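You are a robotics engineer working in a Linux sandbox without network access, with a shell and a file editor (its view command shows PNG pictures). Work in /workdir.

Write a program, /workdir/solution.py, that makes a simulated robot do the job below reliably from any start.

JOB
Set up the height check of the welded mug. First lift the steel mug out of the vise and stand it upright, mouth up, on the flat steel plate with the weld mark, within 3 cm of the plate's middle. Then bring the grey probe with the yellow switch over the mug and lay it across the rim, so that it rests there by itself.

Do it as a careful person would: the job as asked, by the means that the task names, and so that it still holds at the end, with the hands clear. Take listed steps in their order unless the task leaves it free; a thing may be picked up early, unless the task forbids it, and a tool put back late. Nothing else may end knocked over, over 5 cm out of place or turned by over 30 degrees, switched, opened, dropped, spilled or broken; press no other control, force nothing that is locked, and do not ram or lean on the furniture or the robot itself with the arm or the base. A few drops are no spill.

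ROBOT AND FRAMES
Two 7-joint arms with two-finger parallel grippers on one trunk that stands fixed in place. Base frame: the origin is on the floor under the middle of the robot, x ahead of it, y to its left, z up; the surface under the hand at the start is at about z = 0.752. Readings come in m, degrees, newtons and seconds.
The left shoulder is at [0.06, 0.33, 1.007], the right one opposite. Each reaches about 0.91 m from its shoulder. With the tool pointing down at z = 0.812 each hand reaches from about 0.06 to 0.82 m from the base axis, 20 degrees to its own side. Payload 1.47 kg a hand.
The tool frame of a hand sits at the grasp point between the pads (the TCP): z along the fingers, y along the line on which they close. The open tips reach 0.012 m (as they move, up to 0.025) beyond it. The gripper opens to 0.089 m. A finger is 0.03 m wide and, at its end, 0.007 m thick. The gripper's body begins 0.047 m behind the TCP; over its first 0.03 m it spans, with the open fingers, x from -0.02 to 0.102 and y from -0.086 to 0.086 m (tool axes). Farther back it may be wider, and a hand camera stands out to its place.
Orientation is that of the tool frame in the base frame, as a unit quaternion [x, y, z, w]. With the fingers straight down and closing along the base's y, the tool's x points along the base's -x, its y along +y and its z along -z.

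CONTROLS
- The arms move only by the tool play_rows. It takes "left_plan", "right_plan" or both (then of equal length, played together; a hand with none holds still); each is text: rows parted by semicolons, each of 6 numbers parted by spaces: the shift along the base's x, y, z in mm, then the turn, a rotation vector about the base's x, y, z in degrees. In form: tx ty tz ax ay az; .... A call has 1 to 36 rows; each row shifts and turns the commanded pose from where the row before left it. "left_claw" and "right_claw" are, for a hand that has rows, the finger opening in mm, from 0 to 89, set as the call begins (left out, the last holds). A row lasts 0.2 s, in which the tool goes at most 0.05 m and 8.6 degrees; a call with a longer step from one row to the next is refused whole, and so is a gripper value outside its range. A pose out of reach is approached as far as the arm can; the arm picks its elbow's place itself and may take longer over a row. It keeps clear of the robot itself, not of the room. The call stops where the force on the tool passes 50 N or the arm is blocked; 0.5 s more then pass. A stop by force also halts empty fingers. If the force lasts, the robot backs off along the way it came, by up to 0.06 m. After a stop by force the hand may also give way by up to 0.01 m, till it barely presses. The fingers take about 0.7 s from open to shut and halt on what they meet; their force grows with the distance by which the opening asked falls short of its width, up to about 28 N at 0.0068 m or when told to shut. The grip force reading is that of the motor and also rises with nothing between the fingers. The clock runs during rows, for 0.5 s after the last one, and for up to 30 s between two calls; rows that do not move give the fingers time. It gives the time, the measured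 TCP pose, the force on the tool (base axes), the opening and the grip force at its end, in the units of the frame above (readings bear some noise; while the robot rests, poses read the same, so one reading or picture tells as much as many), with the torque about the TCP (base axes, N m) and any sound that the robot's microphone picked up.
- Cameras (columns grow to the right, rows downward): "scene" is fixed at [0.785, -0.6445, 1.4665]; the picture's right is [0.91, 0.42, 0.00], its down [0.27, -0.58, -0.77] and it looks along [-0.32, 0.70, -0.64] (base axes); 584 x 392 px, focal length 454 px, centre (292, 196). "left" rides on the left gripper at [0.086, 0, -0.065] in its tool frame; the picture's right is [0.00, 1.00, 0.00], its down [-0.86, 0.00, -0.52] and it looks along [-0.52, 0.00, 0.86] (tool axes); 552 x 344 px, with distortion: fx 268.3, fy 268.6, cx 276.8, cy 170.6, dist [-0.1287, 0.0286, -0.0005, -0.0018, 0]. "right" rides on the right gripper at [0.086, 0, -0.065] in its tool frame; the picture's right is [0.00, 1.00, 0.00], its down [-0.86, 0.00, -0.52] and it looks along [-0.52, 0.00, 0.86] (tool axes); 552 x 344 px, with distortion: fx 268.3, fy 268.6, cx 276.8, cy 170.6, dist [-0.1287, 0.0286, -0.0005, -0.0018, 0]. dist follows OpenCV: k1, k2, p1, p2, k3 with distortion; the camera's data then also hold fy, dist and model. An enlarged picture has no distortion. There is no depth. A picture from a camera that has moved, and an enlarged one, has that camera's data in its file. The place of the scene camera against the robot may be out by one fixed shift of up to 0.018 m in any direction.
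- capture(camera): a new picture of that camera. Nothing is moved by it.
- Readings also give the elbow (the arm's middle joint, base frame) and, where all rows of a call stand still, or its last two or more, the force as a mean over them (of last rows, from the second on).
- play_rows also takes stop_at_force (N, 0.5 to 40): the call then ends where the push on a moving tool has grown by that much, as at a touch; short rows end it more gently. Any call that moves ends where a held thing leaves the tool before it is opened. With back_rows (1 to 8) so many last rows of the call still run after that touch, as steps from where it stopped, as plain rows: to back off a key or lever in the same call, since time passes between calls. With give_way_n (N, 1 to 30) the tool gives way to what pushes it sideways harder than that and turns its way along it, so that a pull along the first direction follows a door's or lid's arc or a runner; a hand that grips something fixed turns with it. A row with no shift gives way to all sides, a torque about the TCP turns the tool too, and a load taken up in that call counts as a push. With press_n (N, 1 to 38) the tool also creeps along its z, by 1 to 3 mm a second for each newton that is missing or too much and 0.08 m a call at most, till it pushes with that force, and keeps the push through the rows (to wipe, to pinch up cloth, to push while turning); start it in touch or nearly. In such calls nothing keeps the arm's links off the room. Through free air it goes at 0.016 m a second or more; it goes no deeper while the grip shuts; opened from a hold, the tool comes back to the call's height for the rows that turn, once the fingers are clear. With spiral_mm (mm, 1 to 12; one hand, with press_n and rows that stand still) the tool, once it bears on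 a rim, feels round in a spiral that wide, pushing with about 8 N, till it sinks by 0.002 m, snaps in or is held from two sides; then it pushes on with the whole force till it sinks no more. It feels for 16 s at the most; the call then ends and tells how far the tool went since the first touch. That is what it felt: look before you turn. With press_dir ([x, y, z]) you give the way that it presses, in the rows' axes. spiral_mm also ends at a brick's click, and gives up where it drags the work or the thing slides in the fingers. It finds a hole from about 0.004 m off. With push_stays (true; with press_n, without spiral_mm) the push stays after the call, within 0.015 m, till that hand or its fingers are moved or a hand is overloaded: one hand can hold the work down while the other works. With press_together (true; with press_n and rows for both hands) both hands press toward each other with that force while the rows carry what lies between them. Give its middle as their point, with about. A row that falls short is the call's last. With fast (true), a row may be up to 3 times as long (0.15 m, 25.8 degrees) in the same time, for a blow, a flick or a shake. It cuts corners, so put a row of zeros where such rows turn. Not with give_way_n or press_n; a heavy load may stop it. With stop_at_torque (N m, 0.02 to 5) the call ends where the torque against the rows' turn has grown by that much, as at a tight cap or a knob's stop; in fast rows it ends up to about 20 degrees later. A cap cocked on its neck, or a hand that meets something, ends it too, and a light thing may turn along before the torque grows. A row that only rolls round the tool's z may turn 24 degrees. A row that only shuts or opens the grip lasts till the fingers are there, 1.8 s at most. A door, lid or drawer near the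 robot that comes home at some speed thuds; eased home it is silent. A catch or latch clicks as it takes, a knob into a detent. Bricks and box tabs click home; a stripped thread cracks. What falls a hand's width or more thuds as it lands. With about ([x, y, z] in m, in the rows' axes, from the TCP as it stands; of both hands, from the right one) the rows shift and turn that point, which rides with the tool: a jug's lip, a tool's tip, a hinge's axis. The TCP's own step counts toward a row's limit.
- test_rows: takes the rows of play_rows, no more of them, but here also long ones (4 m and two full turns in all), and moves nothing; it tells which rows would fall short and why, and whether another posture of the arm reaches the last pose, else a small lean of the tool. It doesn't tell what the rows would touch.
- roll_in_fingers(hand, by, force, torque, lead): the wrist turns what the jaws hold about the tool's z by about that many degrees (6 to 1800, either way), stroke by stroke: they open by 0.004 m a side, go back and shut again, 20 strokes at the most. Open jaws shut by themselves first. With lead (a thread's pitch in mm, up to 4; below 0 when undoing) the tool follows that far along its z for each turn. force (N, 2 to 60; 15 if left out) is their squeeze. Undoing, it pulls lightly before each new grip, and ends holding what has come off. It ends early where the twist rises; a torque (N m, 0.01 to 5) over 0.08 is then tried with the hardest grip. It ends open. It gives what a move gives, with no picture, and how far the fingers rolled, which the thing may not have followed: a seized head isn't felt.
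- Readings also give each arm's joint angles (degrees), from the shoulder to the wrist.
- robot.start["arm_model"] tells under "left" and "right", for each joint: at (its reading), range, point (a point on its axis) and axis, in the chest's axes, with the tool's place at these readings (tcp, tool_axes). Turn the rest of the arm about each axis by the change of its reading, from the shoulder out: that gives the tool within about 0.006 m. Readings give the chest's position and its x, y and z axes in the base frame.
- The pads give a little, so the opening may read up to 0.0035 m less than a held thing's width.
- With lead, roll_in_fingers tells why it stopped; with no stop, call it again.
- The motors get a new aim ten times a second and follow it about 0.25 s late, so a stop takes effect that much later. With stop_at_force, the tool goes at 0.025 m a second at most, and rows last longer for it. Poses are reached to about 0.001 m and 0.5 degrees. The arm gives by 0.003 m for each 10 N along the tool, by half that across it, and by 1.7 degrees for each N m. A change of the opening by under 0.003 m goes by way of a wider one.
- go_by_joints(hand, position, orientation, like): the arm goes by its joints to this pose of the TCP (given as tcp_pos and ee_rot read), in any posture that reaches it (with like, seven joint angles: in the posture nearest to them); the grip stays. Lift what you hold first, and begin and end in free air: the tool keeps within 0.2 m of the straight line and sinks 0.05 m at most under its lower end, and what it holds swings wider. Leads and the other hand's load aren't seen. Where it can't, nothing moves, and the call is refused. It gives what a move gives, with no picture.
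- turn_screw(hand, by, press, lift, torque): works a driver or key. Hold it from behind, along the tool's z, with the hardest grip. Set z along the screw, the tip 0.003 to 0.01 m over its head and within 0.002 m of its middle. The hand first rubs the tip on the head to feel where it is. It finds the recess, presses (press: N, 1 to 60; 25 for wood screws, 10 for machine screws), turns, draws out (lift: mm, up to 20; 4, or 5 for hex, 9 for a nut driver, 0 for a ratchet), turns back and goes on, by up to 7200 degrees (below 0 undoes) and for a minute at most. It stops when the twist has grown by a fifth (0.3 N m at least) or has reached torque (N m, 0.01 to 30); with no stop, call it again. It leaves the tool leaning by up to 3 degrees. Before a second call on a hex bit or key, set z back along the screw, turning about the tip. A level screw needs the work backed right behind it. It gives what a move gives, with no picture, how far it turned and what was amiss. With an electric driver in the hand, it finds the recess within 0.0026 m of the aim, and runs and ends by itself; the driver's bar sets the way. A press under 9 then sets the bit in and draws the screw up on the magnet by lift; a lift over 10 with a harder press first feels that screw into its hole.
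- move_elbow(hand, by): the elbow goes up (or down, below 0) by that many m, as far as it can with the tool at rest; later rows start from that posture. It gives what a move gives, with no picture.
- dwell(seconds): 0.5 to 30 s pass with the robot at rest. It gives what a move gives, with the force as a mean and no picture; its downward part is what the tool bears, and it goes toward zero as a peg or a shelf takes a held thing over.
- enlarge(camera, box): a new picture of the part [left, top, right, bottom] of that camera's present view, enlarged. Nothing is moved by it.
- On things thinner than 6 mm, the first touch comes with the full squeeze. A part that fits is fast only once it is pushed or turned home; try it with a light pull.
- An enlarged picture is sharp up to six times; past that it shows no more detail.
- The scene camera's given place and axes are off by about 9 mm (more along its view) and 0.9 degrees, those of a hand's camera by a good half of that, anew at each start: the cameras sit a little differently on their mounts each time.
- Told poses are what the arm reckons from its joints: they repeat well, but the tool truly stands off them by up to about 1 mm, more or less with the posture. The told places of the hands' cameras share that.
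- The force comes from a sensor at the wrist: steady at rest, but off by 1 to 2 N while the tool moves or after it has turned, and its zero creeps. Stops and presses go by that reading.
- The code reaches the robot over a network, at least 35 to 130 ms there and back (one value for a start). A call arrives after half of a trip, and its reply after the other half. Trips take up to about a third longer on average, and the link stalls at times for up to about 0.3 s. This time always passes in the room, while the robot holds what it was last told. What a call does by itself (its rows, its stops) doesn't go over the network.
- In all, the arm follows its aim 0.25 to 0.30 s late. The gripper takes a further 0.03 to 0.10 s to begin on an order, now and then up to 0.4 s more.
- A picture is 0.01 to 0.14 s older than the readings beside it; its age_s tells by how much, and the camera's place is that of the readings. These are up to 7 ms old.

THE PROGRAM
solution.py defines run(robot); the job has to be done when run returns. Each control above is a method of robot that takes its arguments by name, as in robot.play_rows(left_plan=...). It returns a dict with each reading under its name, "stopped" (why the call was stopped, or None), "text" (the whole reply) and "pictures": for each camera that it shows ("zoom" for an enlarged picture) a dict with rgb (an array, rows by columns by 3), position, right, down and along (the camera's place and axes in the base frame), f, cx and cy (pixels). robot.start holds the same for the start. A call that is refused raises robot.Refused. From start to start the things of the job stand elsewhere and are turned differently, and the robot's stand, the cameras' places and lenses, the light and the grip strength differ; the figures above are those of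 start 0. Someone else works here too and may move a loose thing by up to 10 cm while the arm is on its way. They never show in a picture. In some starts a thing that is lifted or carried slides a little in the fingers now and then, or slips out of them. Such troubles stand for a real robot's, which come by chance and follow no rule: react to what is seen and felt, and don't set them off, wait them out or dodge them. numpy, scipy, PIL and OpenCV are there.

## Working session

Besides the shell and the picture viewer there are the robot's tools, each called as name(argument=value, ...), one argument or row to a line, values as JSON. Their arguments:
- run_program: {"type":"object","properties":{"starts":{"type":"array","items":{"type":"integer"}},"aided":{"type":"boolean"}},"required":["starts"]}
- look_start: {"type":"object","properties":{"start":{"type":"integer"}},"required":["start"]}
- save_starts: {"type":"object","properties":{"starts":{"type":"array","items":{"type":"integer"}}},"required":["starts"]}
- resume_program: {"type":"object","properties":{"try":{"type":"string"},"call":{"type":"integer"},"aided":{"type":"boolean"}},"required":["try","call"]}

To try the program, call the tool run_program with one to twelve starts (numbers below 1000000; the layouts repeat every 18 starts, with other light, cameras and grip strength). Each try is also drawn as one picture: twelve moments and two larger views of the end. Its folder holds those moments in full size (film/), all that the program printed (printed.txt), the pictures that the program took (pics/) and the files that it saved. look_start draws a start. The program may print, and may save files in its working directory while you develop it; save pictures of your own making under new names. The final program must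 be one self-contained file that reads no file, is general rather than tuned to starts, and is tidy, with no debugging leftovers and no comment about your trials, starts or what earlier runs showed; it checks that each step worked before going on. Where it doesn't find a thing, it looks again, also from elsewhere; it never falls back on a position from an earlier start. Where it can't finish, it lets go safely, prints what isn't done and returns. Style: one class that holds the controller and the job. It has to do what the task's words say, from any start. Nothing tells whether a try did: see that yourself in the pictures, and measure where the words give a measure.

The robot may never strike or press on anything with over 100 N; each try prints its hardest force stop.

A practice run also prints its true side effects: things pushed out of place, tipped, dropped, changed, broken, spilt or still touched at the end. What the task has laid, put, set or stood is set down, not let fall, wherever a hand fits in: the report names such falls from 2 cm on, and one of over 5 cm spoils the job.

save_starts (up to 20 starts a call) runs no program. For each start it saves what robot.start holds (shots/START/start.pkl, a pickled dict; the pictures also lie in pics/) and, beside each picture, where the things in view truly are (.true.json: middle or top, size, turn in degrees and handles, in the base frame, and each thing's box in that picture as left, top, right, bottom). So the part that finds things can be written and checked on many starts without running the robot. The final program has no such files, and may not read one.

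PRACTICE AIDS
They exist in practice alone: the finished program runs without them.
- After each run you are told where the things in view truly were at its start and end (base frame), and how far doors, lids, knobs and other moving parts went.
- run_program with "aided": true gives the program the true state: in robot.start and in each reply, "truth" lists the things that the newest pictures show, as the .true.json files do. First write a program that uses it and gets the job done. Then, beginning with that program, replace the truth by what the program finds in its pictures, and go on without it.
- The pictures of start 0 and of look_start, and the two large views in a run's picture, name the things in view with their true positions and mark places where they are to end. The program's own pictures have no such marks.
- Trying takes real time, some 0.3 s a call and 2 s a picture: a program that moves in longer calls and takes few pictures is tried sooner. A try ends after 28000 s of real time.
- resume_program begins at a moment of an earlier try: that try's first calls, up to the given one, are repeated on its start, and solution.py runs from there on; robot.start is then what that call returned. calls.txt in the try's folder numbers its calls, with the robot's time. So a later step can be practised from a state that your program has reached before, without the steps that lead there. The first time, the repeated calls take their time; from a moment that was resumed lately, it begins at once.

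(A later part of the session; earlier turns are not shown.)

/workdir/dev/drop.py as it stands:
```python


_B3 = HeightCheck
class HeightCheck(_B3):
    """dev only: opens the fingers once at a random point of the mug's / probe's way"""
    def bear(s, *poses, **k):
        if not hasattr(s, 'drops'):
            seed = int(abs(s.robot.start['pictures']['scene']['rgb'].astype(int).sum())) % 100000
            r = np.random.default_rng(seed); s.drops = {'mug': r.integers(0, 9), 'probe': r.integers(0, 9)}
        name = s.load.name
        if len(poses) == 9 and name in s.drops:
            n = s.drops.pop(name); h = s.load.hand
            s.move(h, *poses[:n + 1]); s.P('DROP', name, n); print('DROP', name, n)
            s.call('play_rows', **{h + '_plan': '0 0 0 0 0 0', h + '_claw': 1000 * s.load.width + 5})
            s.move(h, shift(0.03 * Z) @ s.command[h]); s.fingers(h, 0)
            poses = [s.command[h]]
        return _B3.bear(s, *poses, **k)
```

```bash
cd /workdir/dev && ls && wc -l s*.py tail.py drop.py && cat build.sh && cat s0_head.py
```

```text
base.py
build.sh
c1.py
drop.py
e1.py
e2.py
e3.py
e4.py
e5.py
k1.py
mont.py
off.py
rel.py
replay.py
s0_head.py
s1_eyes.py
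s2_arms.py
s3_job.py
t1.py
t2.py
t3.py
t4.py
tail.py
tr.py
x1.py
  276 s0_head.py
  423 s1_eyes.py
  198 s2_arms.py
  241 s3_job.py
   58 tail.py
   17 drop.py
 1213 total
#!/bin/bash
# build.sh [dev]
cd /workdir/dev; cat s0_head.py s1_eyes.py s2_arms.py s3_job.py > ../solution.py
if [ -n "$1" ]; then cat tail.py >> ../solution.py; for f in "${@:2}"; do cat $f >> ../solution.py; done; fi
python -c "compile(open('/workdir/solution.py').read(),'s','exec')" && wc -l ../solution.py
"""Stand the steel mug on the weld test plate and lay the height probe across its rim.

Things are found by matching their outlines in several pictures at once, after the cameras have
been trued on the hole grid of the table. Poses are 4 x 4 matrices in the base frame; lengths are
in metres and angles in degrees.
"""
import itertools
from types import SimpleNamespace

import cv2
import numpy as np
from scipy.spatial import KDTree
from scipy.spatial.transform import Rotation

X, Y, Z = np.eye(3)
NONE = np.zeros(3)
HANDS = {"left": 1, "right": -1}

TABLE = 0.752
HOLE_PITCH = 0.05
PLATE = np.array([0.140, 0.100, 0.012])     # frame: middle, x along the weld
PROBE = np.array([0.135, 0.040, 0.030])     # frame: middle of the body, x to the nose, z to the display
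MUG_RADIUS, MUG_HEIGHT = 0.035, 0.110       # frame: middle of the body, z to the mouth, x to the handle
HANDLE_REACH, HANDLE_WIDTH = 0.074, 0.015
PROBE_BALANCE = 0.008                       # from the middle of its body toward the nose
PLATE_TOP = TABLE + PLATE[2]
RIM = PLATE_TOP + MUG_HEIGHT
VISE_TOP = TABLE + 0.092
VISE_AXIS = TABLE + 0.0845                  # height of the mug's axis in the vise
VISE_OVERHANG = 0.020                       # of the mug's mouth, before the jaws

CLUTTER_TOP = TABLE + 0.105                 # what else stands on the table is lower than this
SAFE_HEIGHT = TABLE + 0.280                 # for moves by joints
APPROACH = 0.08
FULLY_OPEN = 0.089
PLATE_TOLERANCE, RIM_TOLERANCE = 0.020, 0.016
ROUNDS = 16

EDGE_BINS = 12                              # channels of a feature map: edge directions, then these
YELLOW, VISIBLE = EDGE_BINS, EDGE_BINS + 1
BORDER = 16                                 # pixels by which a drawn outline may be slid over a map


def unit(v):
    v = np.asarray(v)
    return v / (np.linalg.norm(v, axis=-1, keepdims=True) + 1e-9)


def shift(offset):
    pose = np.eye(4)
    pose[:3, 3] = offset
    return pose


def turn(axis, degrees):
    return nudge(np.r_[NONE, np.radians(degrees) * unit(axis)])


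def nudge(steps):
    """Poses from rows of a shift and a rotation vector in radians."""
    steps = np.asarray(steps, float)
    poses = np.zeros(steps.shape[:-1] + (4, 4))
    poses[..., :3, :3] = Rotation.from_rotvec(steps[..., 3:]).as_matrix()
    poses[..., :3, 3] = steps[..., :3]
    poses[..., 3, 3] = 1
    return poses


def frame(origin, z, x):
    """The pose with this z axis whose x axis is nearest to x."""
    pose, z = shift(origin), unit(z)
    y = unit(np.cross(z, x))
    pose[:3, :3] = np.column_stack([np.cross(y, z), y, z])
    return pose


def place(pose, points):
    return points @ pose[:3, :3].T + pose[:3, 3]


def between(a, b):
    """The shift and the rotation vector (degrees), in base axes, that lead from pose a to pose b."""
    return b[:3, 3] - a[:3, 3], Rotation.from_matrix(b[:3, :3] @ a[:3, :3].T).as_rotvec(degrees=True)


def apart(a, b):
    """The distance and the angle between two poses."""
    return tuple(np.linalg.norm(part) for part in between(a, b))


def beside(a, b):
    """The level distance between two poses."""
    return np.linalg.norm(a[:2, 3] - b[:2, 3])


def blend(a, b, shifted, turned):
    """Pose a, shifted and turned by these shares of the way to pose b."""
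    offset, rotation = between(a, b)
    return shift(a[:3, 3] + shifted * offset) @ nudge(np.r_[NONE, turned * np.radians(rotation)]) @ shift(-a[:3, 3]) @ a


def glide(poses, pace, swing):
    """The path through the poses, in steps of at most this length and angle."""
    path = [poses[0]]
    for a, b in zip(poses, poses[1:]):
        distance, angle = apart(a, b)
        count = int(max(distance / pace, angle / swing)) + 1
        path += [blend(a, b, k / count, k / count) for k in range(1, count + 1)]
    return path


def headings(pose, step, low=0, high=360):
    """The pose turned about the vertical through its origin."""
    origin = shift(pose[:3, 3])
    return [origin @ turn(Z, angle) @ np.linalg.inv(origin) @ pose for angle in range(low, high, step)]


def lattice(*axes):
    return np.array(list(itertools.product(*axes)), float)


def block(low, high):
    """Points spread through a box."""
    return lattice(*np.linspace(low, high, 3).T)


def ball(centre, radius):
    return centre + radius * unit(block([-1] * 3, [1] * 3))


def ring(count, first=0.0, last=360.0):
    """Pairs of the outward and the forward direction along an arc about z."""
    angles = np.radians(first + (np.arange(count) + 0.5) * (last - first) / count)
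    return [(X * np.cos(a) + Y * np.sin(a), Y * np.cos(a) - X * np.sin(a)) for a in angles]


def mark(point, along=X, faces=NONE, backs=NONE, swell=0.0, weight=1.0, channel=-1, margin=0.0):
    """One sample of an outline, in sight where the normal `faces` is turned to the eye (less
    `margin`) and `backs` away from it. On a round surface it lies `swell` beside its point."""
    return np.r_[point, along, faces, backs, swell, weight, channel, margin].astype(np.float32)


def stroke(a, b, **kind):
    count = max(2, round(np.linalg.norm(b - a) / 0.01))
    return [mark(a + (b - a) * (i + 0.5) / count, unit(b - a), **kind) for i in range(count)]


def rectangle(middle, half_x, half_y, **kind):
    corners = [middle + [sx * half_x, sy * half_y, 0] for sx, sy in ((1, 1), (-1, 1), (-1, -1), (1, -1))]
    return [m for i in range(4) for m in stroke(corners[i - 1], corners[i], **kind)]


def plate_outline():
    half = PLATE / 2
    marks = rectangle(half[2] * Z, half[0], half[1])
    for side, along in ((X, Y), (-X, Y), (Y, X), (-Y, X)):
        foot = (side - Z) * half
        marks += stroke(foot - along * half, foot + along * half, faces=side, margin=-0.3, weight=0.4)
    return np.array(marks + stroke(half[2] * Z - 0.045 * X, half[2] * Z + 0.045 * X, weight=0.6))


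def probe_outline():
    rounding = 0.004
    core = PROBE / 2 - rounding
    top = PROBE[2] / 2
    marks = []
    for faces, backs in itertools.permutations((X, -X, Y, -Y, Z, -Z), 2):
        if faces @ backs == 0:
            middle, along = (faces + backs) * core, np.cross(faces, backs)
            marks += stroke(middle - along * core, middle + along * core,
                            faces=faces, backs=backs, swell=rounding)
    marks += rectangle(np.array([0.0245, 0, top]), 0.034, 0.0115, faces=Z, margin=-0.15, weight=1.5)
    marks += [mark([-0.048, 0, top + 0.003] + 0.007 * out, faces=Z, margin=0.5, channel=YELLOW, weight=3.0)
              for out, _ in ring(6)]
    return np.array(marks)


def mug_outline(handle):
    half, rounding = MUG_HEIGHT / 2, 0.004
    marks = []
    for out, along in ring(24):
        rim = (MUG_RADIUS - 0.0005) * out + half * Z
        marks += [mark(rim, along, faces=Z, weight=1.5), mark(rim, along, faces=out, backs=Z, weight=1.5)]
        foot = (MUG_RADIUS - rounding) * out - (half - rounding) * Z
        marks += [mark(foot, along, faces=out, backs=-Z, swell=rounding),
                  mark(foot, -along, faces=-Z, backs=out, swell=rounding)]
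    for end in (1, -1):
        marks += stroke(-end * (half - rounding) * Z, end * (half - rounding) * Z, swell=MUG_RADIUS, weight=0.8)
    if handle:
        bow = 0.0265
        for side, (out, along) in itertools.product((1, -1), ring(9, -105, 105)):
            point = [HANDLE_REACH - bow + bow * out[0], side * HANDLE_WIDTH / 2, 0.002 + bow * out[1]]
            marks.append(mark(point, along[[0, 2, 1]], faces=X, margin=0.6, weight=0.7))
    return np.array(marks)


OUTLINES = {"plate": plate_outline(), "probe": probe_outline(),
            "mug": mug_outline(handle=True), "cup": mug_outline(handle=False)}
SOLIDS = {
    "plate": [block(-PLATE / 2, PLATE / 2)],
    "probe": [block(-PROBE / 2, PROBE / 2), block([-0.060, -0.012, 0.015], [-0.036, 0.012, 0.030]),
              block([0.067, -0.008, -0.008], [0.084, 0.008, 0.008])],
    "mug": [np.array([MUG_RADIUS * out + z * MUG_HEIGHT * Z for out, _ in ring(16) for z in (-0.5, 0, 0.5)]),
            block([MUG_RADIUS, -HANDLE_WIDTH / 2, -0.024], [HANDLE_REACH, HANDLE_WIDTH / 2, 0.028])],
    "vise": [block([TABLE - VISE_AXIS, low, -0.055], [top, high, MUG_HEIGHT / 2 - VISE_OVERHANG])
             for low, high, top in ((-0.08, -0.036, VISE_TOP - VISE_AXIS), (0.036, 0.08, VISE_TOP - VISE_AXIS),
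                                    (-0.08, 0.08, -MUG_RADIUS))]}


def hand_solids(gap):
    """Point sets in the tool frame: two fingertips, two knuckles, two links, body, camera, wrist."""
    tip = fingertip(gap)
    parts = [([-0.015, 0, -0.015], [0.015, 0.008, tip]), ([-0.015, 0, -0.047], [0.015, 0.020, tip - 0.030]),
             ([-0.020, -gap / 2, -0.090], [0.020, 0.040, -0.047])]
    solids = [(block(low, high) + gap / 2 * Y) * [1, side, 1] for low, high in parts for side in (1, -1)]
    return np.array(solids + [block([-0.038, -0.050, -0.160], [0.038, 0.050, -0.075]),
                              block([0.065, -0.025, -0.110], [0.102, 0.025, -0.047]),
                              block([-0.045, -0.045, -0.290], [0.045, 0.045, -0.160])])


def fingertip(gap):
    """How far the tips reach beyond the TCP at this opening."""
    return 0.025 - 0.013 * (gap / FULLY_OPEN) ** 3


def finger_reach(gap, lean):
    """How far the leading corner of the tips is beyond the TCP, along a line at this angle to the tool."""
    return fingertip(gap) * np.cos(np.radians(lean)) + 0.015 * np.sin(np.radians(lean))


def lowest(name, pose):
    """The height of the lowest point of a thing's body."""
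    return place(pose, SOLIDS[name][0])[:, 2].min()


def resting(name, pose, height=TABLE):
    """The pose, raised or lowered until the thing touches this height."""
    return shift((height - lowest(name, pose)) * Z) @ pose


def usual_rests(name):
    """The poses in which a thing lies flat, wherever on the table that may be."""
    if name == "plate":
        return [headings(resting(name, np.eye(4)), 10, high=180)]
    if name == "probe":
        return [headings(resting(name, turn(X, roll), TABLE + 0.003), 10) for roll in (0, 90, -90)]
    return [headings(frame(VISE_AXIS * Z, -X, Z), 10, -80, 90), [resting(name, np.eye(4), TABLE + 0.006)],
            headings(resting(name, frame(NONE, X, Z), TABLE + 0.003), 10)]


def odd_rests(name):
    """The poses in which a fallen thing may lean on something or lie on the vise."""
    if name == "probe":
        turns = [turn(Y, pitch) @ turn(X, roll) for roll in (0, 90, 180, -90) for pitch in (0, 15, -15, 35, -35, 65, -65)]
        level = turns[::7]
    else:
        turns = [turn(Y, pitch) for pitch in range(-165, -10, 15)]
        level = [frame(NONE, -X, Z)]
    raised = [resting(name, pose, height) for pose in level for height in (VISE_AXIS - MUG_RADIUS, VISE_TOP)]
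    return [sum((headings(pose, 15) for pose in poses), []) for poses in ([resting(name, pose) for pose in turns], raised)]


def levelled(name, pose):
    """The pose made exactly level on the surface that the thing rests on, or None if it doesn't."""
    if name == "mug" and abs(pose[2, 2]) < 0.7:
        pose = frame(pose[:3, 3], pose[:3, 2], Z)
    axis = np.abs(pose[2, :3]).argmax()
    up = pose[:3, axis] * np.sign(pose[2, axis])
    if up[2] < np.cos(np.radians(4.5)):
        return None
    pose = shift(pose[:3, 3]) @ nudge(np.r_[NONE, np.cross(up, Z)]) @ shift(-pose[:3, 3]) @ pose
    surfaces = [TABLE] if name == "plate" else [TABLE, PLATE_TOP, VISE_AXIS - MUG_RADIUS, VISE_TOP, RIM]
    height = min(surfaces, key=lambda height: abs(height - lowest(name, pose)))
    return resting(name, pose, height) if abs(height - lowest(name, pose)) < 0.006 else None
```

```bash
cd /workdir/dev && cat s1_eyes.py
```

```text
class HeightCheck:
    """The controller and the job."""

    def __init__(self, robot):
        self.robot = robot
        self.state = dict(robot.start)
        self.chain = {hand: self.read_chain(hand) for hand in HANDS}
        self.command = {hand: self.tool(hand) for hand in HANDS}
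        self.mounts = {camera: np.zeros(6) for camera in (*HANDS, "scene")}
        self.grid = None
        self.grid_views = []
        self.scene_registered = False
        self.bare = None                    # holes seen, where the table is bare
        self.first_views = {camera: self.make_view(camera, robot.start["pictures"][camera]) for camera in self.mounts}
        self.lens_on_tool = {hand: np.linalg.inv(self.tool(hand)) @ self.first_views[hand].told for hand in HANDS}
        self.known = {}                     # where each thing was last seen
        self.vise = None                    # frame: the mug's first place, z to its mouth, x up
        self.load = None                    # what a hand holds
        self.set_down = set()               # things that a hand has put where they are
        self.fallen = set()                 # things that have slipped, and may lie askew
        self.setbacks = 0
        self.random = np.random.default_rng(0)

    # ------------------------------------------------------------------ readings

    def call(self, control, **arguments):
        reply = getattr(self.robot, control)(**arguments)
        self.state.update(reply)
        return reply

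    def tool(self, hand):
        pose = shift(self.state[hand + "_tcp_pos"])
        pose[:3, :3] = Rotation.from_quat(self.state[hand + "_ee_rot"]).as_matrix()
        return pose

    def gap(self, hand):
        return self.state[hand + "_finger_gap"]

    def joints(self, hand):
        return np.radians(self.state[hand + "_joint angles"])

    def read_chain(self, hand):
        model = self.state["arm_model"][hand]
        axes = np.array(self.state["chest axes"])
        chest = frame(self.state["chest position"], axes[2], axes[0])
        low, high = np.radians(model["range"]).T
        return SimpleNamespace(
            at=np.radians(model["at"]), low=low, high=high, points=place(chest, np.array(model["point"])),
            axes=unit(model["axis"]) @ chest[:3, :3].T,
            tool=chest @ frame(model["tcp"], model["tool_axes"][2], model["tool_axes"][0]))

    def forward(self, hand, joints):
        """The tool's pose, and a point on each joint's axis and its direction."""
        chain = self.chain[hand]
        links = nudge(np.c_[np.zeros((7, 3)), chain.axes * (joints - chain.at)[:, None]])
        links[:, :3, 3] = chain.points - np.einsum("nij,nj->ni", links[:, :3, :3], chain.points)
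        links = np.array(list(itertools.accumulate(links, np.matmul)))
        points = np.einsum("nij,nj->ni", links[:, :3, :3], chain.points) + links[:, :3, 3]
        return links[-1] @ chain.tool, points, np.einsum("nij,nj->ni", links[:, :3, :3], chain.axes)

    # ------------------------------------------------------------------ cameras

    def make_view(self, camera, picture):
        """A picture without distortion, with the robot's own parts masked out."""
        rgb, f = np.ascontiguousarray(picture["rgb"]), picture["f"]
        centre = np.array([picture["cx"], picture["cy"]]) - 0.5
        free = np.ones(rgb.shape[:2], np.uint8)
        if np.any(picture.get("dist", 0)):
            border = np.array([44, 24])
            lens = np.array([[f, 0, centre[0]], [0, picture.get("fy", f), centre[1]], [0, 0, 1]])
            centre = centre + border
            pinhole = np.array([[f, 0, centre[0]], [0, f, centre[1]], [0, 0, 1]])
            size = tuple(int(n) for n in rgb.shape[1::-1] + 2 * border)
            warp = cv2.initUndistortRectifyMap(lens, np.array(picture["dist"], float), None, pinhole,
                                               size, cv2.CV_32FC1)
            rgb = cv2.remap(rgb, *warp, cv2.INTER_CUBIC, borderMode=cv2.BORDER_REPLICATE)
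            free = cv2.remap(free, *warp, cv2.INTER_NEAREST)
        view = SimpleNamespace(camera=camera, rgb=rgb, f=f, centre=centre, free=free, cache={},
                               told=frame(picture["position"], picture["along"], picture["right"]))
        for hand in HANDS:
            solids = [place(self.tool(hand), solid) for solid in hand_solids(self.gap(hand))]
            if hand == camera:
                solids = solids[:4]
            else:
                points = self.forward(hand, self.joints(hand))[1][[1, 3, 4, 6]]
                solids += [np.r_[ball(a, 0.06), ball(b, 0.06)] for a, b in zip(points, points[1:])]
            self.mask(view, solids)
        return view

    def mask(self, view, solids):
        for solid in solids:
            pixels, depth = self.project(view, solid)
            if (depth > 0.01).sum() > 2:
                hull = cv2.convexHull(np.clip(pixels[depth > 0.01], -9000, 9000).astype(np.int32))
                cv2.fillConvexPoly(view.free, hull, 0)
                cv2.polylines(view.free, [hull], True, 0, 7)

    def eye(self, view):
        return view.told @ nudge(self.mounts[view.camera])

    def project(self, view, points):
        eye = self.eye(view)
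        local = (points - eye[:3, 3]) @ eye[:3, :3]
        return view.centre + view.f * local[..., :2] / np.maximum(local[..., 2:], 1e-3), local[..., 2]

    def find_holes(self, view):
        """The rays, in the camera's frame, to the small spots on the table that may be its holes."""
        step = 0.002
        xs, ys = np.meshgrid(np.arange(0.0, 1.2, step), np.arange(-1.0, 1.0, step))
        plane = np.dstack([xs, ys, np.full_like(xs, TABLE)])
        pixels, depth = self.project(view, plane)
        pixels = np.where(depth[..., None] > 0.01, pixels, -9).astype(np.float32)
        grey = cv2.GaussianBlur(cv2.cvtColor(view.rgb, cv2.COLOR_RGB2GRAY), (0, 0), 0.5)
        top = cv2.remap(grey, pixels, None, cv2.INTER_LINEAR)
        free = cv2.erode(cv2.remap(view.free, pixels, None, cv2.INTER_NEAREST), np.ones((13, 13)))
        steep = unit(self.eye(view)[:3, 3] - plane)[..., 2] > 0.5
        ground = cv2.medianBlur(top, 9).astype(np.float32)
        spots = cv2.GaussianBlur(np.sqrt(np.maximum(np.abs(top - ground) / (ground + 15) - 0.03, 0)), (0, 0), 1.6)
        around = cv2.circle(np.zeros((17, 17), np.uint8), (8, 8), 7, 1, 2)
        peaks = (spots == cv2.dilate(spots, np.ones((9, 9)))) & (spots > 0.08) & (free > 0) & steep
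        rows, columns = np.nonzero(peaks & (spots > 1.8 * cv2.dilate(spots, around)))
        weight = cv2.blur(spots ** 2, (5, 5))[rows, columns]
        middles = [cv2.blur(spots ** 2 * axis, (5, 5))[rows, columns] / weight for axis in (xs, ys)]
        rays = place(np.linalg.inv(self.eye(view)), np.c_[middles[0], middles[1], np.full(len(rows), TABLE)])
        return unit(rays)

    @staticmethod
    def on_table(eye, rays):
        rays = rays @ eye[:3, :3].T
        return (eye[:3, 3] + rays * ((TABLE - eye[2, 3]) / rays[:, 2:]))[:, :2]

    @staticmethod
    def grid_phase(spots, angle):
        """The mean phase of spots on a hole grid turned by angle (radians), for its two axes."""
        axes = np.array([[np.cos(angle), -np.sin(angle)], [np.sin(angle), np.cos(angle)]])
        return np.exp(2j * np.pi * spots @ axes / HOLE_PITCH), axes

    def true_cameras(self, views):
        """Estimate how each camera sits on its mount, so that all holes seen so far lie on one grid."""
        for view in views:
            view = SimpleNamespace(camera=view.camera, told=view.told, f=view.f, holes=self.find_holes(view))
            if len(view.holes) < 15:
                continue
            spots = self.on_table(self.eye(view), view.holes)
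            spots = spots[np.argsort(np.linalg.norm(spots - np.median(spots, axis=0), axis=1))[:40]]
            if self.grid is None and view.camera != "scene":
                angle = max(np.radians(np.arange(0, 90, 0.5)),
                            key=lambda a: np.abs(self.grid_phase(spots, a)[0].mean(axis=0)).min())
                phase = self.grid_phase(spots, angle)[0].mean(axis=0)
                if np.abs(phase).min() > 0.5:
                    self.grid = np.r_[np.angle(phase), angle]
            if self.grid is None:
                continue
            if view.camera == "scene" and not self.mounts["scene"].any():
                phase, axes = self.grid_phase(spots, self.grid[2])
                off = np.angle(phase.mean(axis=0) * np.exp(-1j * self.grid[:2])) * HOLE_PITCH / (2 * np.pi)
                self.mounts["scene"][:3] = -view.told[:2, :3].T @ axes @ off
            self.grid_views.append(view)
        if self.grid_views:
            self.fit_grid()

    def fit_grid(self):
        cameras = list(self.mounts)
        spread = np.r_[[9.0] * 3, np.ravel([[0.02] * 3 + [0.02] * 3 if camera == "scene"
                                            else [0.004] * 3 + [0.007] * 3 for camera in cameras])]

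        def misses(values):
            mounts, rows = dict(zip(cameras, nudge(values[3:].reshape(-1, 6)))), []
            for view in self.grid_views:
                eye = view.told @ mounts[view.camera]
                spots = self.on_table(eye, view.holes)
                off = np.angle(self.grid_phase(spots, values[2])[0] * np.exp(-1j * values[:2]))
                far = np.linalg.norm(spots - eye[:2, 3], axis=1, keepdims=True) ** 2 / (eye[2, 3] - TABLE)
                rows.append(off * HOLE_PITCH / (2 * np.pi) / (0.001 + (far + eye[2, 3] - TABLE) / view.f))
            return np.concatenate(rows)

        values = np.r_[self.grid, np.ravel([self.mounts[camera] for camera in cameras])]
        for tolerance in (4, 4, 3, 2, 2, 1, 1, 0.7, 0.7):
            now = misses(values)
            slopes = np.array([(misses(values + 1e-7 * e) - now).ravel() * 1e7 for e in np.eye(len(values))]).T
            weights = np.repeat(1 / (1 + (now ** 2).sum(axis=1) / tolerance ** 2) ** 2, 2)
            pull = np.r_[NONE, values[3:]] / spread ** 2
            values -= np.linalg.solve(slopes.T * weights @ slopes + np.diag(spread ** -2),
                                      slopes.T @ (weights * now.ravel()) + pull)
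        self.grid = values[:3]
        self.mounts = dict(zip(cameras, values[3:].reshape(-1, 6)))
        spots = np.concatenate([self.on_table(self.eye(view), view.holes) for view in self.grid_views])
        self.bare = KDTree(spots[np.linalg.norm(misses(values), axis=1) < 1])

    def register_scene(self, view):
        """The grid places the scene camera only up to whole pitches; the things found settle that."""
        steps = lattice(range(-2, 3), range(-2, 3), [0]) * HOLE_PITCH @ turn(Z, np.degrees(self.grid[2]))[:3, :3].T
        fits = sum(self.score(name, nudge(np.c_[steps, 0 * steps]) @ pose, [view], 0.006)[:, 0]
                   for name, pose in self.known.items())
        self.mounts["scene"][:3] -= steps[np.argmax(fits)] @ view.told[:3, :3]
        self.scene_registered = True

    def look(self, camera, point=None, radius=0.17):
        """A new view: the whole picture, or enlarged about the point. None where that is out of sight."""
        if point is not None:
            first = self.robot.start["pictures"][camera]
            told = self.first_views[camera].told if camera == "scene" else self.tool(camera) @ self.lens_on_tool[camera]
            local = place(np.linalg.inv(told), point)
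            size = np.array(first["rgb"].shape[1::-1])
            middle = [first["cx"], first["cy"]] + first["f"] * local[:2] / max(local[2], 1e-3)
            half = size / size[1] * first["f"] * radius / np.linalg.norm(local)
            if np.any(np.abs(middle - size / 2) > size / 2 + 0.3 * half):
                return None
            if half[1] < 0.4 * size[1]:
                middle = np.clip(middle, half, size - half)
                box = np.r_[middle - half, middle + half].astype(int).tolist()
                return self.make_view(camera, self.call("enlarge", camera=camera, box=box)["pictures"]["zoom"])
        view = self.make_view(camera, self.call("capture", camera=camera)["pictures"][camera])
        self.true_cameras([view])
        return view

    def look_at(self, point=None):
        cameras = ("scene", *HANDS) if self.scene_registered else HANDS
        return [view for view in (self.look(camera, point) for camera in cameras) if view]

    # ------------------------------------------------------------------ matching outlines

    @staticmethod
    def features(view, shrink):
        """For each pixel, the strength of straight edges of each direction, and how yellow it is."""
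        rgb = cv2.resize(view.rgb, None, fx=1 / shrink, fy=1 / shrink, interpolation=cv2.INTER_AREA)
        red, green, blue = cv2.split(cv2.GaussianBlur(rgb.astype(np.float32), (0, 0), 0.6))
        light = np.log(red + green + blue + 60)
        dx, dy = cv2.Scharr(light, -1, 1, 0) / 32, cv2.Scharr(light, -1, 0, 1) / 32
        square = dx * dx + dy * dy + 1e-10
        ys, xs = np.mgrid[-5:6, -5:6]
        layers = []
        for angle in np.arange(EDGE_BINS, dtype=np.float32) * np.pi / EDGE_BINS:
            cos, sin = np.cos(angle), np.sin(angle)
            edge = dy * cos - dx * sin
            edge *= np.square(edge * edge / square)
            line = np.exp(-((xs * cos + ys * sin) / 3.0) ** 2 / 2 - ((ys * cos - xs * sin) / 0.5) ** 2 / 2)
            layers.append(cv2.filter2D(edge / (np.abs(edge) + 0.04), -1, line / line.sum()))
        yellow = (np.minimum(red, green) - blue - np.abs(red - 1.25 * green)) / (red + green + blue + 30)
        layers.append(np.clip((yellow - 0.06) / 0.1, 0, 1))
        return [cv2.convertScaleAbs(layer, alpha=100) for layer in layers]

    def evidence(self, view, shrink, reach):
        """For each channel and pixel, in hundredths, how much speaks for or against a mark within reach."""
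        if shrink not in view.cache:
            view.cache[shrink] = self.features(view, shrink)
        if (shrink, reach) not in view.cache:
            free = cv2.resize(view.free, view.cache[shrink][0].shape[::-1], interpolation=cv2.INTER_NEAREST)
            layers = []
            for channel, layer in enumerate(view.cache[shrink]):
                layer = grown = layer * free
                for step in range(1, reach + 1):
                    grown = cv2.dilate(grown, cv2.getStructuringElement(step % 2, (3, 3)))
                    layer = np.maximum(layer, cv2.convertScaleAbs(grown, alpha=1 - (step / (reach + 1.5)) ** 2))
                chance = 40 if channel == YELLOW else cv2.convertScaleAbs(cv2.blur(layer, (25, 25)), alpha=0.6, beta=15)
                layers.append((layer - chance) * free)
            layers = np.array(layers + [100 * free]).view(np.int8)
            view.cache[shrink, reach] = np.pad(layers, ((0, 0), (2 * BORDER,) * 2, (2 * BORDER,) * 2))
        return view.cache[shrink, reach]

    def score(self, outline, poses, views, slack, offsets=NONE[None], channel=None):
        """How well the outline fits all views, give or take slack, for each pose moved by each offset."""
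        total = np.zeros((len(poses), len(offsets)), np.float32)
        for view in views:
            eye = self.eye(view)
            local = (np.linalg.inv(eye) @ poses).astype(np.float32)
            before = np.nonzero(local[:, 2, 3] > 0.04)[0]
            if not len(before):
                continue
            pixel = np.median(local[before, 2, 3]) / view.f
            shrink = 2 ** int(np.clip(np.log2(slack / 3 / pixel) + 0.5, 0, 3))
            evidence = self.evidence(view, shrink, min(4, int(slack / (pixel * shrink) + 0.3)))
            size, scale = np.array(evidence.shape[:0:-1])[:, None], np.float32(view.f / shrink)
            centre = ((view.centre[:, None] + 0.5) / shrink + 2 * BORDER).astype(np.float32)
            for part in np.array_split(before, len(before) // 400 + 1):
                spots, channels, weights = self.draw(outline, local[part])
                pixels = (spots * scale + centre).clip(BORDER, size - BORDER - 1).astype(np.intp)
                index = ((channel or channels) * size[1] + pixels[:, 1]) * size[0] + pixels[:, 0]
                origin = local[part, :3, 3:]
                moved = origin + (offsets @ eye[:3, :3]).T
                steps = np.rint((moved[:, :2] / moved[:, 2:] - origin[:, :2] / origin[:, 2:]) * scale)
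                steps = steps.clip(-BORDER, BORDER).astype(np.intp)
                found = evidence.take(index[:, None] + (steps[:, 1] * size[0] + steps[:, 0])[..., None])
                total[part] += (found.astype(np.float32) @ weights[..., None])[..., 0] / 100
        return total

    @staticmethod
    def draw(outline, poses):
        """The marks of an outline in poses before a camera of unit focal length: places, channels, weights."""
        marks = OUTLINES[outline].T
        swell, weight, fixed, margin = marks[12:]
        axes, origin = poses[:, :3, :3], poses[:, :3, 3:]
        spots, along = axes @ marks[:3] + origin, axes @ marks[3:6]
        lens = -(origin.transpose(0, 2, 1) @ axes)[:, 0]
        facing, backing = (lens @ normal - (marks[:3] * normal).sum(axis=0) for normal in (marks[6:9], marks[9:12]))
        outward = np.cross(spots, along, axis=1)
        distance, aside = (np.sqrt(np.einsum("nim,nim->nm", v, v)) for v in (spots, outward))
        shown = (facing + margin * distance >= 0) & (backing <= 0) & (aside > 1.2 * swell)
        spots += outward * (swell / np.sqrt(np.maximum(aside ** 2 - swell ** 2, 1e-6)))[:, None]
        spots = spots[:, :2] / np.maximum(spots[:, 2:], 0.01)
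        along = along[:, :2] - spots * along[:, 2:]
        bins = np.arctan2(along[:, 1], along[:, 0]) * (EDGE_BINS / np.pi) + (EDGE_BINS + 0.5)
        channels = np.where(fixed < 0, bins.astype(np.int8) % EDGE_BINS, fixed.astype(np.int8))
        return spots, channels, weight * shown * np.where(fixed < 0, aside / distance, 1)

    def polish(self, outline, pose, views, spread, slacks=(0.006, 0.003, 0.0012), axes=None):
        """The best fit near pose. spread: how far it may be off, along (m) and about (degrees) the axes."""
        axes = shift(pose[:3, 3]) if axes is None else axes
        spread = np.r_[spread[:3], np.radians(spread[3:])]
        rest = np.linalg.inv(axes) @ pose
        mean, scatter = np.zeros(6), np.eye(6)
        for slack in slacks:
            least = np.minimum(1, slack * np.array([1, 1, 1, 18, 18, 18]) / (spread + 1e-9))
            for round_ in range(5):
                tries = self.random.multivariate_normal(mean, scatter + np.diag(least ** 2) * 0.3 ** (round_ + 0.5), 150)
                fits = self.score(outline, axes @ nudge(tries * spread) @ rest, views, slack)[:, 0]
                best = tries[np.argsort(0.3 * (tries ** 2).sum(axis=1) - fits)[:15]]
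                mean, scatter = best.mean(axis=0), np.cov(best.T)
        pose = axes @ nudge(mean * spread) @ rest
        points, sighted = (float(self.score(outline, pose[None], views, slacks[-1], channel=c)[0, 0])
                           for c in (None, VISIBLE))
        return SimpleNamespace(pose=pose, points=points, sighted=sighted, quality=points / (sighted + 10))

    def search(self, outline, rests, views, places, keep=6):
        """The best separate fits of the outline in the poses `rests`, moved about the given places."""
        offsets = lattice(*[np.arange(-2, 3) * 0.008] * 2, [0])
        poses = np.array([shift(np.r_[spot, 0]) for spot in places])[:, None] @ np.array(rests)
        poses = poses.reshape(-1, 4, 4)
        fits = self.score(outline, poses, views, 0.006, offsets)
        poses[:, :3, 3] += offsets[fits.argmax(axis=1)]
        fits, found = fits.max(axis=1), []
        while len(found) < keep and fits.max() > 0:
            best = poses[fits.argmax()].copy()
            found.append(best)
            alike = np.einsum("nij,ij->n", poses[:, :3, :3], best[:3, :3]) > 2.7
            fits[alike & (np.linalg.norm(poses[:, :3, 3] - best[:3, 3], axis=1) < 0.025)] = 0
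        return found

    # ------------------------------------------------------------------ finding things

    def fits(self, name, rests, views, places, keep):
        outline = "cup" if name == "mug" else name
        spread = [0.006, 0.006, 0.002, 0, 0, 5] if name == "plate" else [0.006, 0.006, 0.005, 4, 4, 5]
        return [self.polish(outline, pose, views, spread)
                for poses in rests for pose in (poses if places is None else self.search(outline, poses, views, places, keep))]

    def places(self, near=None, reach=None):
        """Spots on the table, all that the arms may reach or those about a pose."""
        spots = lattice(np.arange(0.16, 1.0, 0.04), np.arange(-1.0, 1.0, 0.04))
        spots = spots[(np.linalg.norm(spots, axis=1) < 1.05) & (self.bare.query(spots)[0] < 0.13)]
        return spots if near is None else spots[np.linalg.norm(spots - near[:2, 3], axis=1) < reach]

    def find(self, name, views, near, reach=0.14):
        """The best fit of a thing in close views of the place where it is expected, or None."""
        expected = self.fits(name, [[near]], views, None, 1)[0]
        expected.points *= 1.25
        fits = [expected] + self.fits(name, usual_rests(name), views, self.places(near, reach), 2)
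        if name in self.fallen and max(fit.quality for fit in fits) < 0.24:
            fits += self.fits(name, odd_rests(name), views, self.places(near, reach), 4)
        fit = max(fits, key=lambda fit: fit.points)
        self.note(name, fits, views)
        if fit.points < 18 or fit.quality < (0.10 if fit is expected and name in self.known else 0.15):
            return None
        level = levelled(name, fit.pose)
        if level is not None:
            fit.pose = self.polish("cup" if name == "mug" else name, level, views, [0.003, 0.003, 0, 0, 0, 2]).pose
        if name == "mug":
            spins = np.array([fit.pose @ turn(Z, angle) for angle in range(0, 360, 4)])
            spins = spins[spins[:, 2, 3] + HANDLE_REACH * spins[:, 2, 0] > TABLE]
            fit.pose = spins[self.score("mug", spins, views, 0.003)[:, 0].argmax()]
        return fit

    def note(self, name, fits, views):
        pass

    def seek(self, name, views, near=None):
        """Search whole pictures for a thing, and look closely at the likeliest places."""
        guesses = self.fits(name, usual_rests(name), views, self.places(near, 0.4), 3)
        self.note("seek " + name, guesses, views)
        tried, found = [], []
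        for guess in sorted(guesses, key=lambda fit: -fit.points):
            if len(tried) < 3 and all(beside(guess.pose, pose) > 0.06 for pose in tried):
                tried.append(guess.pose)
                fit = self.find(name, self.look_at(guess.pose[:3, 3]), guess.pose, 0.08)
                found += [fit] if fit else []
                if fit and fit.quality > 0.22:
                    break
        return max(found, key=lambda fit: fit.quality, default=None)

    def locate(self, name, views):
        """Bring what is known of a thing up to date from close views, or seek it nearby."""
        last = self.known[name]
        fit = self.find(name, views, last)
        if not fit:
            del self.known[name]
            fit = self.seek(name, self.look_at(), last)
        self.expect(fit, f"the {name} is not where it was")
        self.known[name] = fit.pose

    def survey(self):
        """Check on the things that are known and seek the others, from new places till all are found."""
        views = [] if self.setbacks else [self.first_views[hand] for hand in HANDS]
        for aims in ((0.0, 0.0), (0.45, -0.45), (0.25, 0.25), (-0.25, -0.25)):
            for hand, aim in zip(HANDS, aims):
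                self.watch(hand, [[0.6, aim, TABLE]])
            views = self.look_at() + views[:2]
            if self.bare is None:
                continue
            for name in ("plate", "probe", "mug"):
                last = self.known.get(name)
                fit = last is not None and self.find(name, self.look_at(last[:3, 3]), last)
                if not fit:
                    self.known.pop(name, None)
                    fit = self.seek(name, views)
                if fit:
                    self.known[name] = fit.pose
                if self.known and not self.scene_registered:
                    views.append(self.look("scene"))
                    self.register_scene(views[-1])
            if len(self.known) == 3:
                return
        raise RuntimeError("not all things are in sight")
```

```bash
cd /workdir/dev && cat s2_arms.py
```

```text
    # ------------------------------------------------------------------ arms

    @staticmethod
    def expect(condition, trouble):
        if not condition:
            raise RuntimeError(trouble)

    def inverse(self, hand, pose, joints):
        """The joint angles near these that reach the pose with the forearm above the clutter, or None."""
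        chain = self.chain[hand]
        for _ in range(40):
            tool, points, axes = self.forward(hand, joints)
            offset, rotation = between(tool, pose)
            miss = np.r_[offset, 0.3 * np.radians(rotation)]
            if np.linalg.norm(miss) < 0.001:
                bent = np.linalg.norm(points[5] - points[1]) < 0.635
                return joints if bent and points[3:6, 2].min() > CLUTTER_TOP + 0.05 else None
            slopes = np.r_[np.cross(axes, tool[:3, 3] - points).T, 0.3 * axes.T]
            step = slopes.T @ np.linalg.solve(slopes @ slopes.T + 2e-4 * np.eye(6), miss)
            joints = np.clip(joints + step * min(1, 0.3 / np.abs(step).max()), chain.low + 0.1, chain.high - 0.1)
        return None

    def follow(self, hand, poses, joints):
        """The joint angles after going through the poses, or None where the arm can't do so with ease."""
        for pose in glide(poses, 0.06, 12)[1:]:
            before, joints = joints, self.inverse(hand, pose, joints)
            if joints is None or np.abs(joints - before).max() > 0.7 or self.slack(hand, joints) < 0.12:
                return None
        return joints

    def slack(self, hand, joints):
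        return min((joints - self.chain[hand].low).min(), (self.chain[hand].high - joints).min())

    def postures(self, hand, pose):
        """Elbow-up postures that reach the pose, those farthest from the joints' stops first."""
        chain = self.chain[hand]
        x, y, _ = pose[:3, 3] - 0.25 * pose[:3, 2] - chain.points[0]
        seeds = [np.r_[np.arctan2(y, x) * chain.axes[0, 2], np.radians([-10, 0, 70, 0, 70, roll])] for roll in (0, 125, -125)]
        found = [joints for joints in (self.inverse(hand, pose, seed) for seed in seeds) if joints is not None]
        return sorted(found, key=lambda joints: np.abs(joints[[2, 4]]).sum() - 2 * min(self.slack(hand, joints), 0.6))

    def move(self, hand, *poses, pace=0.03, **options):
        """Go straight from pose to pose. False where the hand was stopped or fell short."""
        path = glide([self.command[hand], *poses], pace, 6)
        for first in range(0, len(path) - 1, 36):
            part = path[first:first + 37]
            rows = [np.r_[1000 * offset, rotation] for offset, rotation in map(between, part, part[1:])]
            options[hand + "_plan"] = ";".join(" ".join(f"{value:.3f}" for value in row) for row in rows)
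            stopped = self.call("play_rows", **options)["stopped"]
            distance, angle = apart(self.tool(hand), part[-1])
            if stopped or distance > 0.006 or angle > 3:
                self.command[hand] = self.tool(hand)
                return False
            self.command[hand] = part[-1]
        return True

    def fingers(self, hand, gap):
        self.call("play_rows", **{hand + "_plan": "0 0 0 0 0 0", hand + "_claw": round(1000 * gap, 1)})

    def above(self, hand, pose, joints):
        """A pose at the safe height that is a straight move from this one, and its joint angles."""
        if pose[2, 3] > SAFE_HEIGHT - 0.005:
            return pose, joints
        inward = unit((self.chain[hand].points[0] - pose[:3, 3]) * [1, 1, 0])
        for draw in (0, 0.05, 0.10, 0.15, 0.20):
            high = shift((SAFE_HEIGHT - pose[2, 3]) * Z + draw * inward) @ pose
            reached = self.follow(hand, [pose, high], joints)
            if reached is not None:
                break
        return high, joints if reached is None else reached

    def rise(self, hand):
        if self.tool(hand)[2, 3] < SAFE_HEIGHT - 0.005:
            self.move(hand, self.above(hand, self.command[hand], self.joints(hand))[0])
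            self.expect(self.tool(hand)[2, 3] > SAFE_HEIGHT - 0.05, f"the {hand} hand can't rise")

    def travel(self, hand, pose, joints):
        """Take an empty hand to a pose and posture, by way of the safe height."""
        self.rise(hand)
        high, like = self.above(hand, pose, joints)
        self.call("go_by_joints", hand=hand, position=high[:3, 3].tolist(), like=np.degrees(like).tolist(),
                  orientation=Rotation.from_matrix(high[:3, :3]).as_quat().tolist())
        self.command[hand] = self.tool(hand)
        self.expect(high is pose or self.move(hand, pose), f"the {hand} hand didn't get to its place")

    def watch(self, hand, points):
        """Post a hand on its own side, clear of work at these points, with its camera on them."""
        points, side = np.array(points), HANDS[hand]
        eye = np.array([0.30, side * np.clip((side * points[:, 1]).max() + 0.36, 0.36, 0.66), TABLE + 0.44])
        sight = unit(points.mean(axis=0) - eye)
        for swing in (0, 15, -15, 30, -30):
            along = turn(Z, swing)[:3, :3] @ sight
            pose = frame(eye, along, np.cross(Z, along)) @ turn(X, -12) @ np.linalg.inv(self.lens_on_tool[hand])
            distance, angle = apart(self.tool(hand), pose)
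            if distance < 0.05 and angle < 12:
                return
            for joints in self.postures(hand, pose):
                return self.travel(hand, pose, joints)
        self.rise(hand)

    # ------------------------------------------------------------------ planning

    def obstacles(self, name, pose):
        """Boxes that the hand keeps off while it holds this thing at this pose by its first solid."""
        things = {**self.known, name: pose, "vise": self.vise}
        return [(np.linalg.inv(things[other]), solid.min(axis=0), solid.max(axis=0))
                for other in things if things[other] is not None for solid in SOLIDS[other][other == name:]]

    def strain(self, hand, tool, gap, obstacles):
        """How awkward a pose of the hand is for want of reach or room; infinite where it can't be."""
        chain = self.chain[hand]
        wrist = place(np.linalg.inv(chain.tool), chain.points[5])
        shoulder = place(np.linalg.inv(tool), chain.points[1])
        stretch = np.hypot(shoulder[2] - wrist[2], np.linalg.norm(shoulder[:2]) - np.linalg.norm(wrist[:2]))
        if not 0.2 < stretch < 0.63:
            return np.inf
        points = place(tool, hand_solids(gap))
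        room = points[..., 2] - TABLE
        for inverse, low, high in obstacles:
            local = place(inverse, points)
            room = np.minimum(room, np.linalg.norm(local - np.clip(local, low, high), axis=2))
        room = room.min(axis=1)
        if room.min() < 0.002:
            return np.inf
        low = points[points[..., 2] < CLUTTER_TOP + 0.01]
        unseen = (self.bare.query(low[:, :2])[0] > 0.05).sum()
        return ((max(0, stretch - 0.50, 0.35 - stretch) / 0.06) ** 2 + 0.05 * unseen
                + (np.maximum(0, 1 - room[2:] / 0.025) ** 2).sum() * 2 + np.maximum(0, 1 - room[:2] / 0.004).sum())

    def route(self, name, pose, grip, goal):
        """Tool poses that lift a thing, carry it just above all else, and end over its goal."""
        floor = max(CLUTTER_TOP, lowest(name, goal) + 0.025)
        load = np.concatenate(SOLIDS[name] + list(place(grip, hand_solids(0.07))))
        poses = [blend(pose, goal, share * (2 - share), share) for share in np.linspace(0, 1, 9)]
        return [shift((floor - place(pose, load)[:, 2].min()) * Z) @ pose @ grip for pose in poses]

    def by_merit(self, options):
        """The possible options (cost first), cheapest first; after setbacks, others get a turn."""
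        options = [option for option in options if np.isfinite(option[0])]
        return sorted(options, key=lambda option: option[0] + 0.5 * self.setbacks * self.random.random())

    def endings(self, hand, name, pose, grip, opening, goals):
        """The cost of each goal for a thing that is held thus."""
        return [(self.strain(hand, goal @ grip, opening, self.obstacles(name, goal)) + (apart(pose, goal)[1] / 150) ** 2, goal)
                for goal in goals]

    def plan(self, name, goals):
        """The hand, grip and posture that take a thing to one of the goals most easily, or None."""
        pose, options = self.known[name], []
        for hand, grip in itertools.product(HANDS, self.grips(name)):
            cost = grip.cost + self.strain(hand, pose @ grip.pose, grip.opening, self.obstacles(name, pose))
            if np.isfinite(cost):
                options += [(cost + more, hand, grip, goal)
                            for more, goal in self.endings(hand, name, pose, grip.pose, grip.opening, goals)]
        for _, hand, grip, goal in self.by_merit(options)[:80]:
            ready = pose @ grip.pose @ shift(-APPROACH * Z)
            path = [ready, pose @ grip.pose, *self.route(name, pose, grip.pose, goal), goal @ grip.pose]
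            for joints in self.postures(hand, ready):
                if self.follow(hand, path, joints) is not None:
                    return SimpleNamespace(hand=hand, tool=pose @ grip.pose, ready=ready, joints=joints, goal=goal)
        return None

    def grips(self, name):
        """The ways to grip a thing as it lies: the tool's pose in the thing's frame, and more."""
        pose, grips = self.known[name], []

        def offer(tool, width, opening, cost):
            for flip in (0, 180):
                grips.append(SimpleNamespace(pose=np.linalg.inv(pose) @ tool @ turn(Z, flip), width=width,
                                             opening=opening, cost=cost + flip / 360))

        if name == "probe":
            width, height = PROBE[[2, 1]] if self.on_its_side() else PROBE[[1, 2]]
            up = max((sign * axis for sign in (1, -1) for axis in pose[:3, 1:3].T), key=lambda axis: axis[2])
            level = frame(place(pose, PROBE_BALANCE * X), up, pose[:3, 0])
            for lean in range(-40, 41, 8):
                tcp = frame((finger_reach(width, abs(lean)) + 0.004 - height / 2) * Z, -Z, X)
                offer(level @ tcp @ turn(Y, lean), width, width + 0.024, (lean / 22) ** 2)
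            return grips
        if abs(pose[2, 2]) > 0.7:
            levels, leans = [pose @ turn(Z, spin) for spin in range(0, 360, 30)], (0, 20, 35)
        else:
            levels, leans = [frame(pose[:3, 3], pose[:3, 2], Z)], (33,) if self.in_vise() else (33, 45, 60, 75, 90)
        overlap = min(self.overhang() - 0.003, 0.04) if self.in_vise() else 0.025
        for level, end, lean in itertools.product(levels, (0, 180), leans):
            tcp = frame((MUG_HEIGHT / 2 - overlap + finger_reach(2 * MUG_RADIUS, lean)) * Z, -Z, X)
            offer(level @ turn(X, end) @ tcp @ turn(Y, -lean), 2 * MUG_RADIUS, FULLY_OPEN, (lean / 70) ** 2)
        return grips

    def grip_near(self, name, tool):
        """The grip that is most like this pose of the tool, or None if the thing no longer lies near it."""
        def unlike(grip):
            distance, angle = apart(tool, self.known[name] @ grip.pose)
            return distance / 0.02 + angle / 25

        grip = min(self.grips(name), key=unlike)
        return grip if unlike(grip) < 1.5 else None
```

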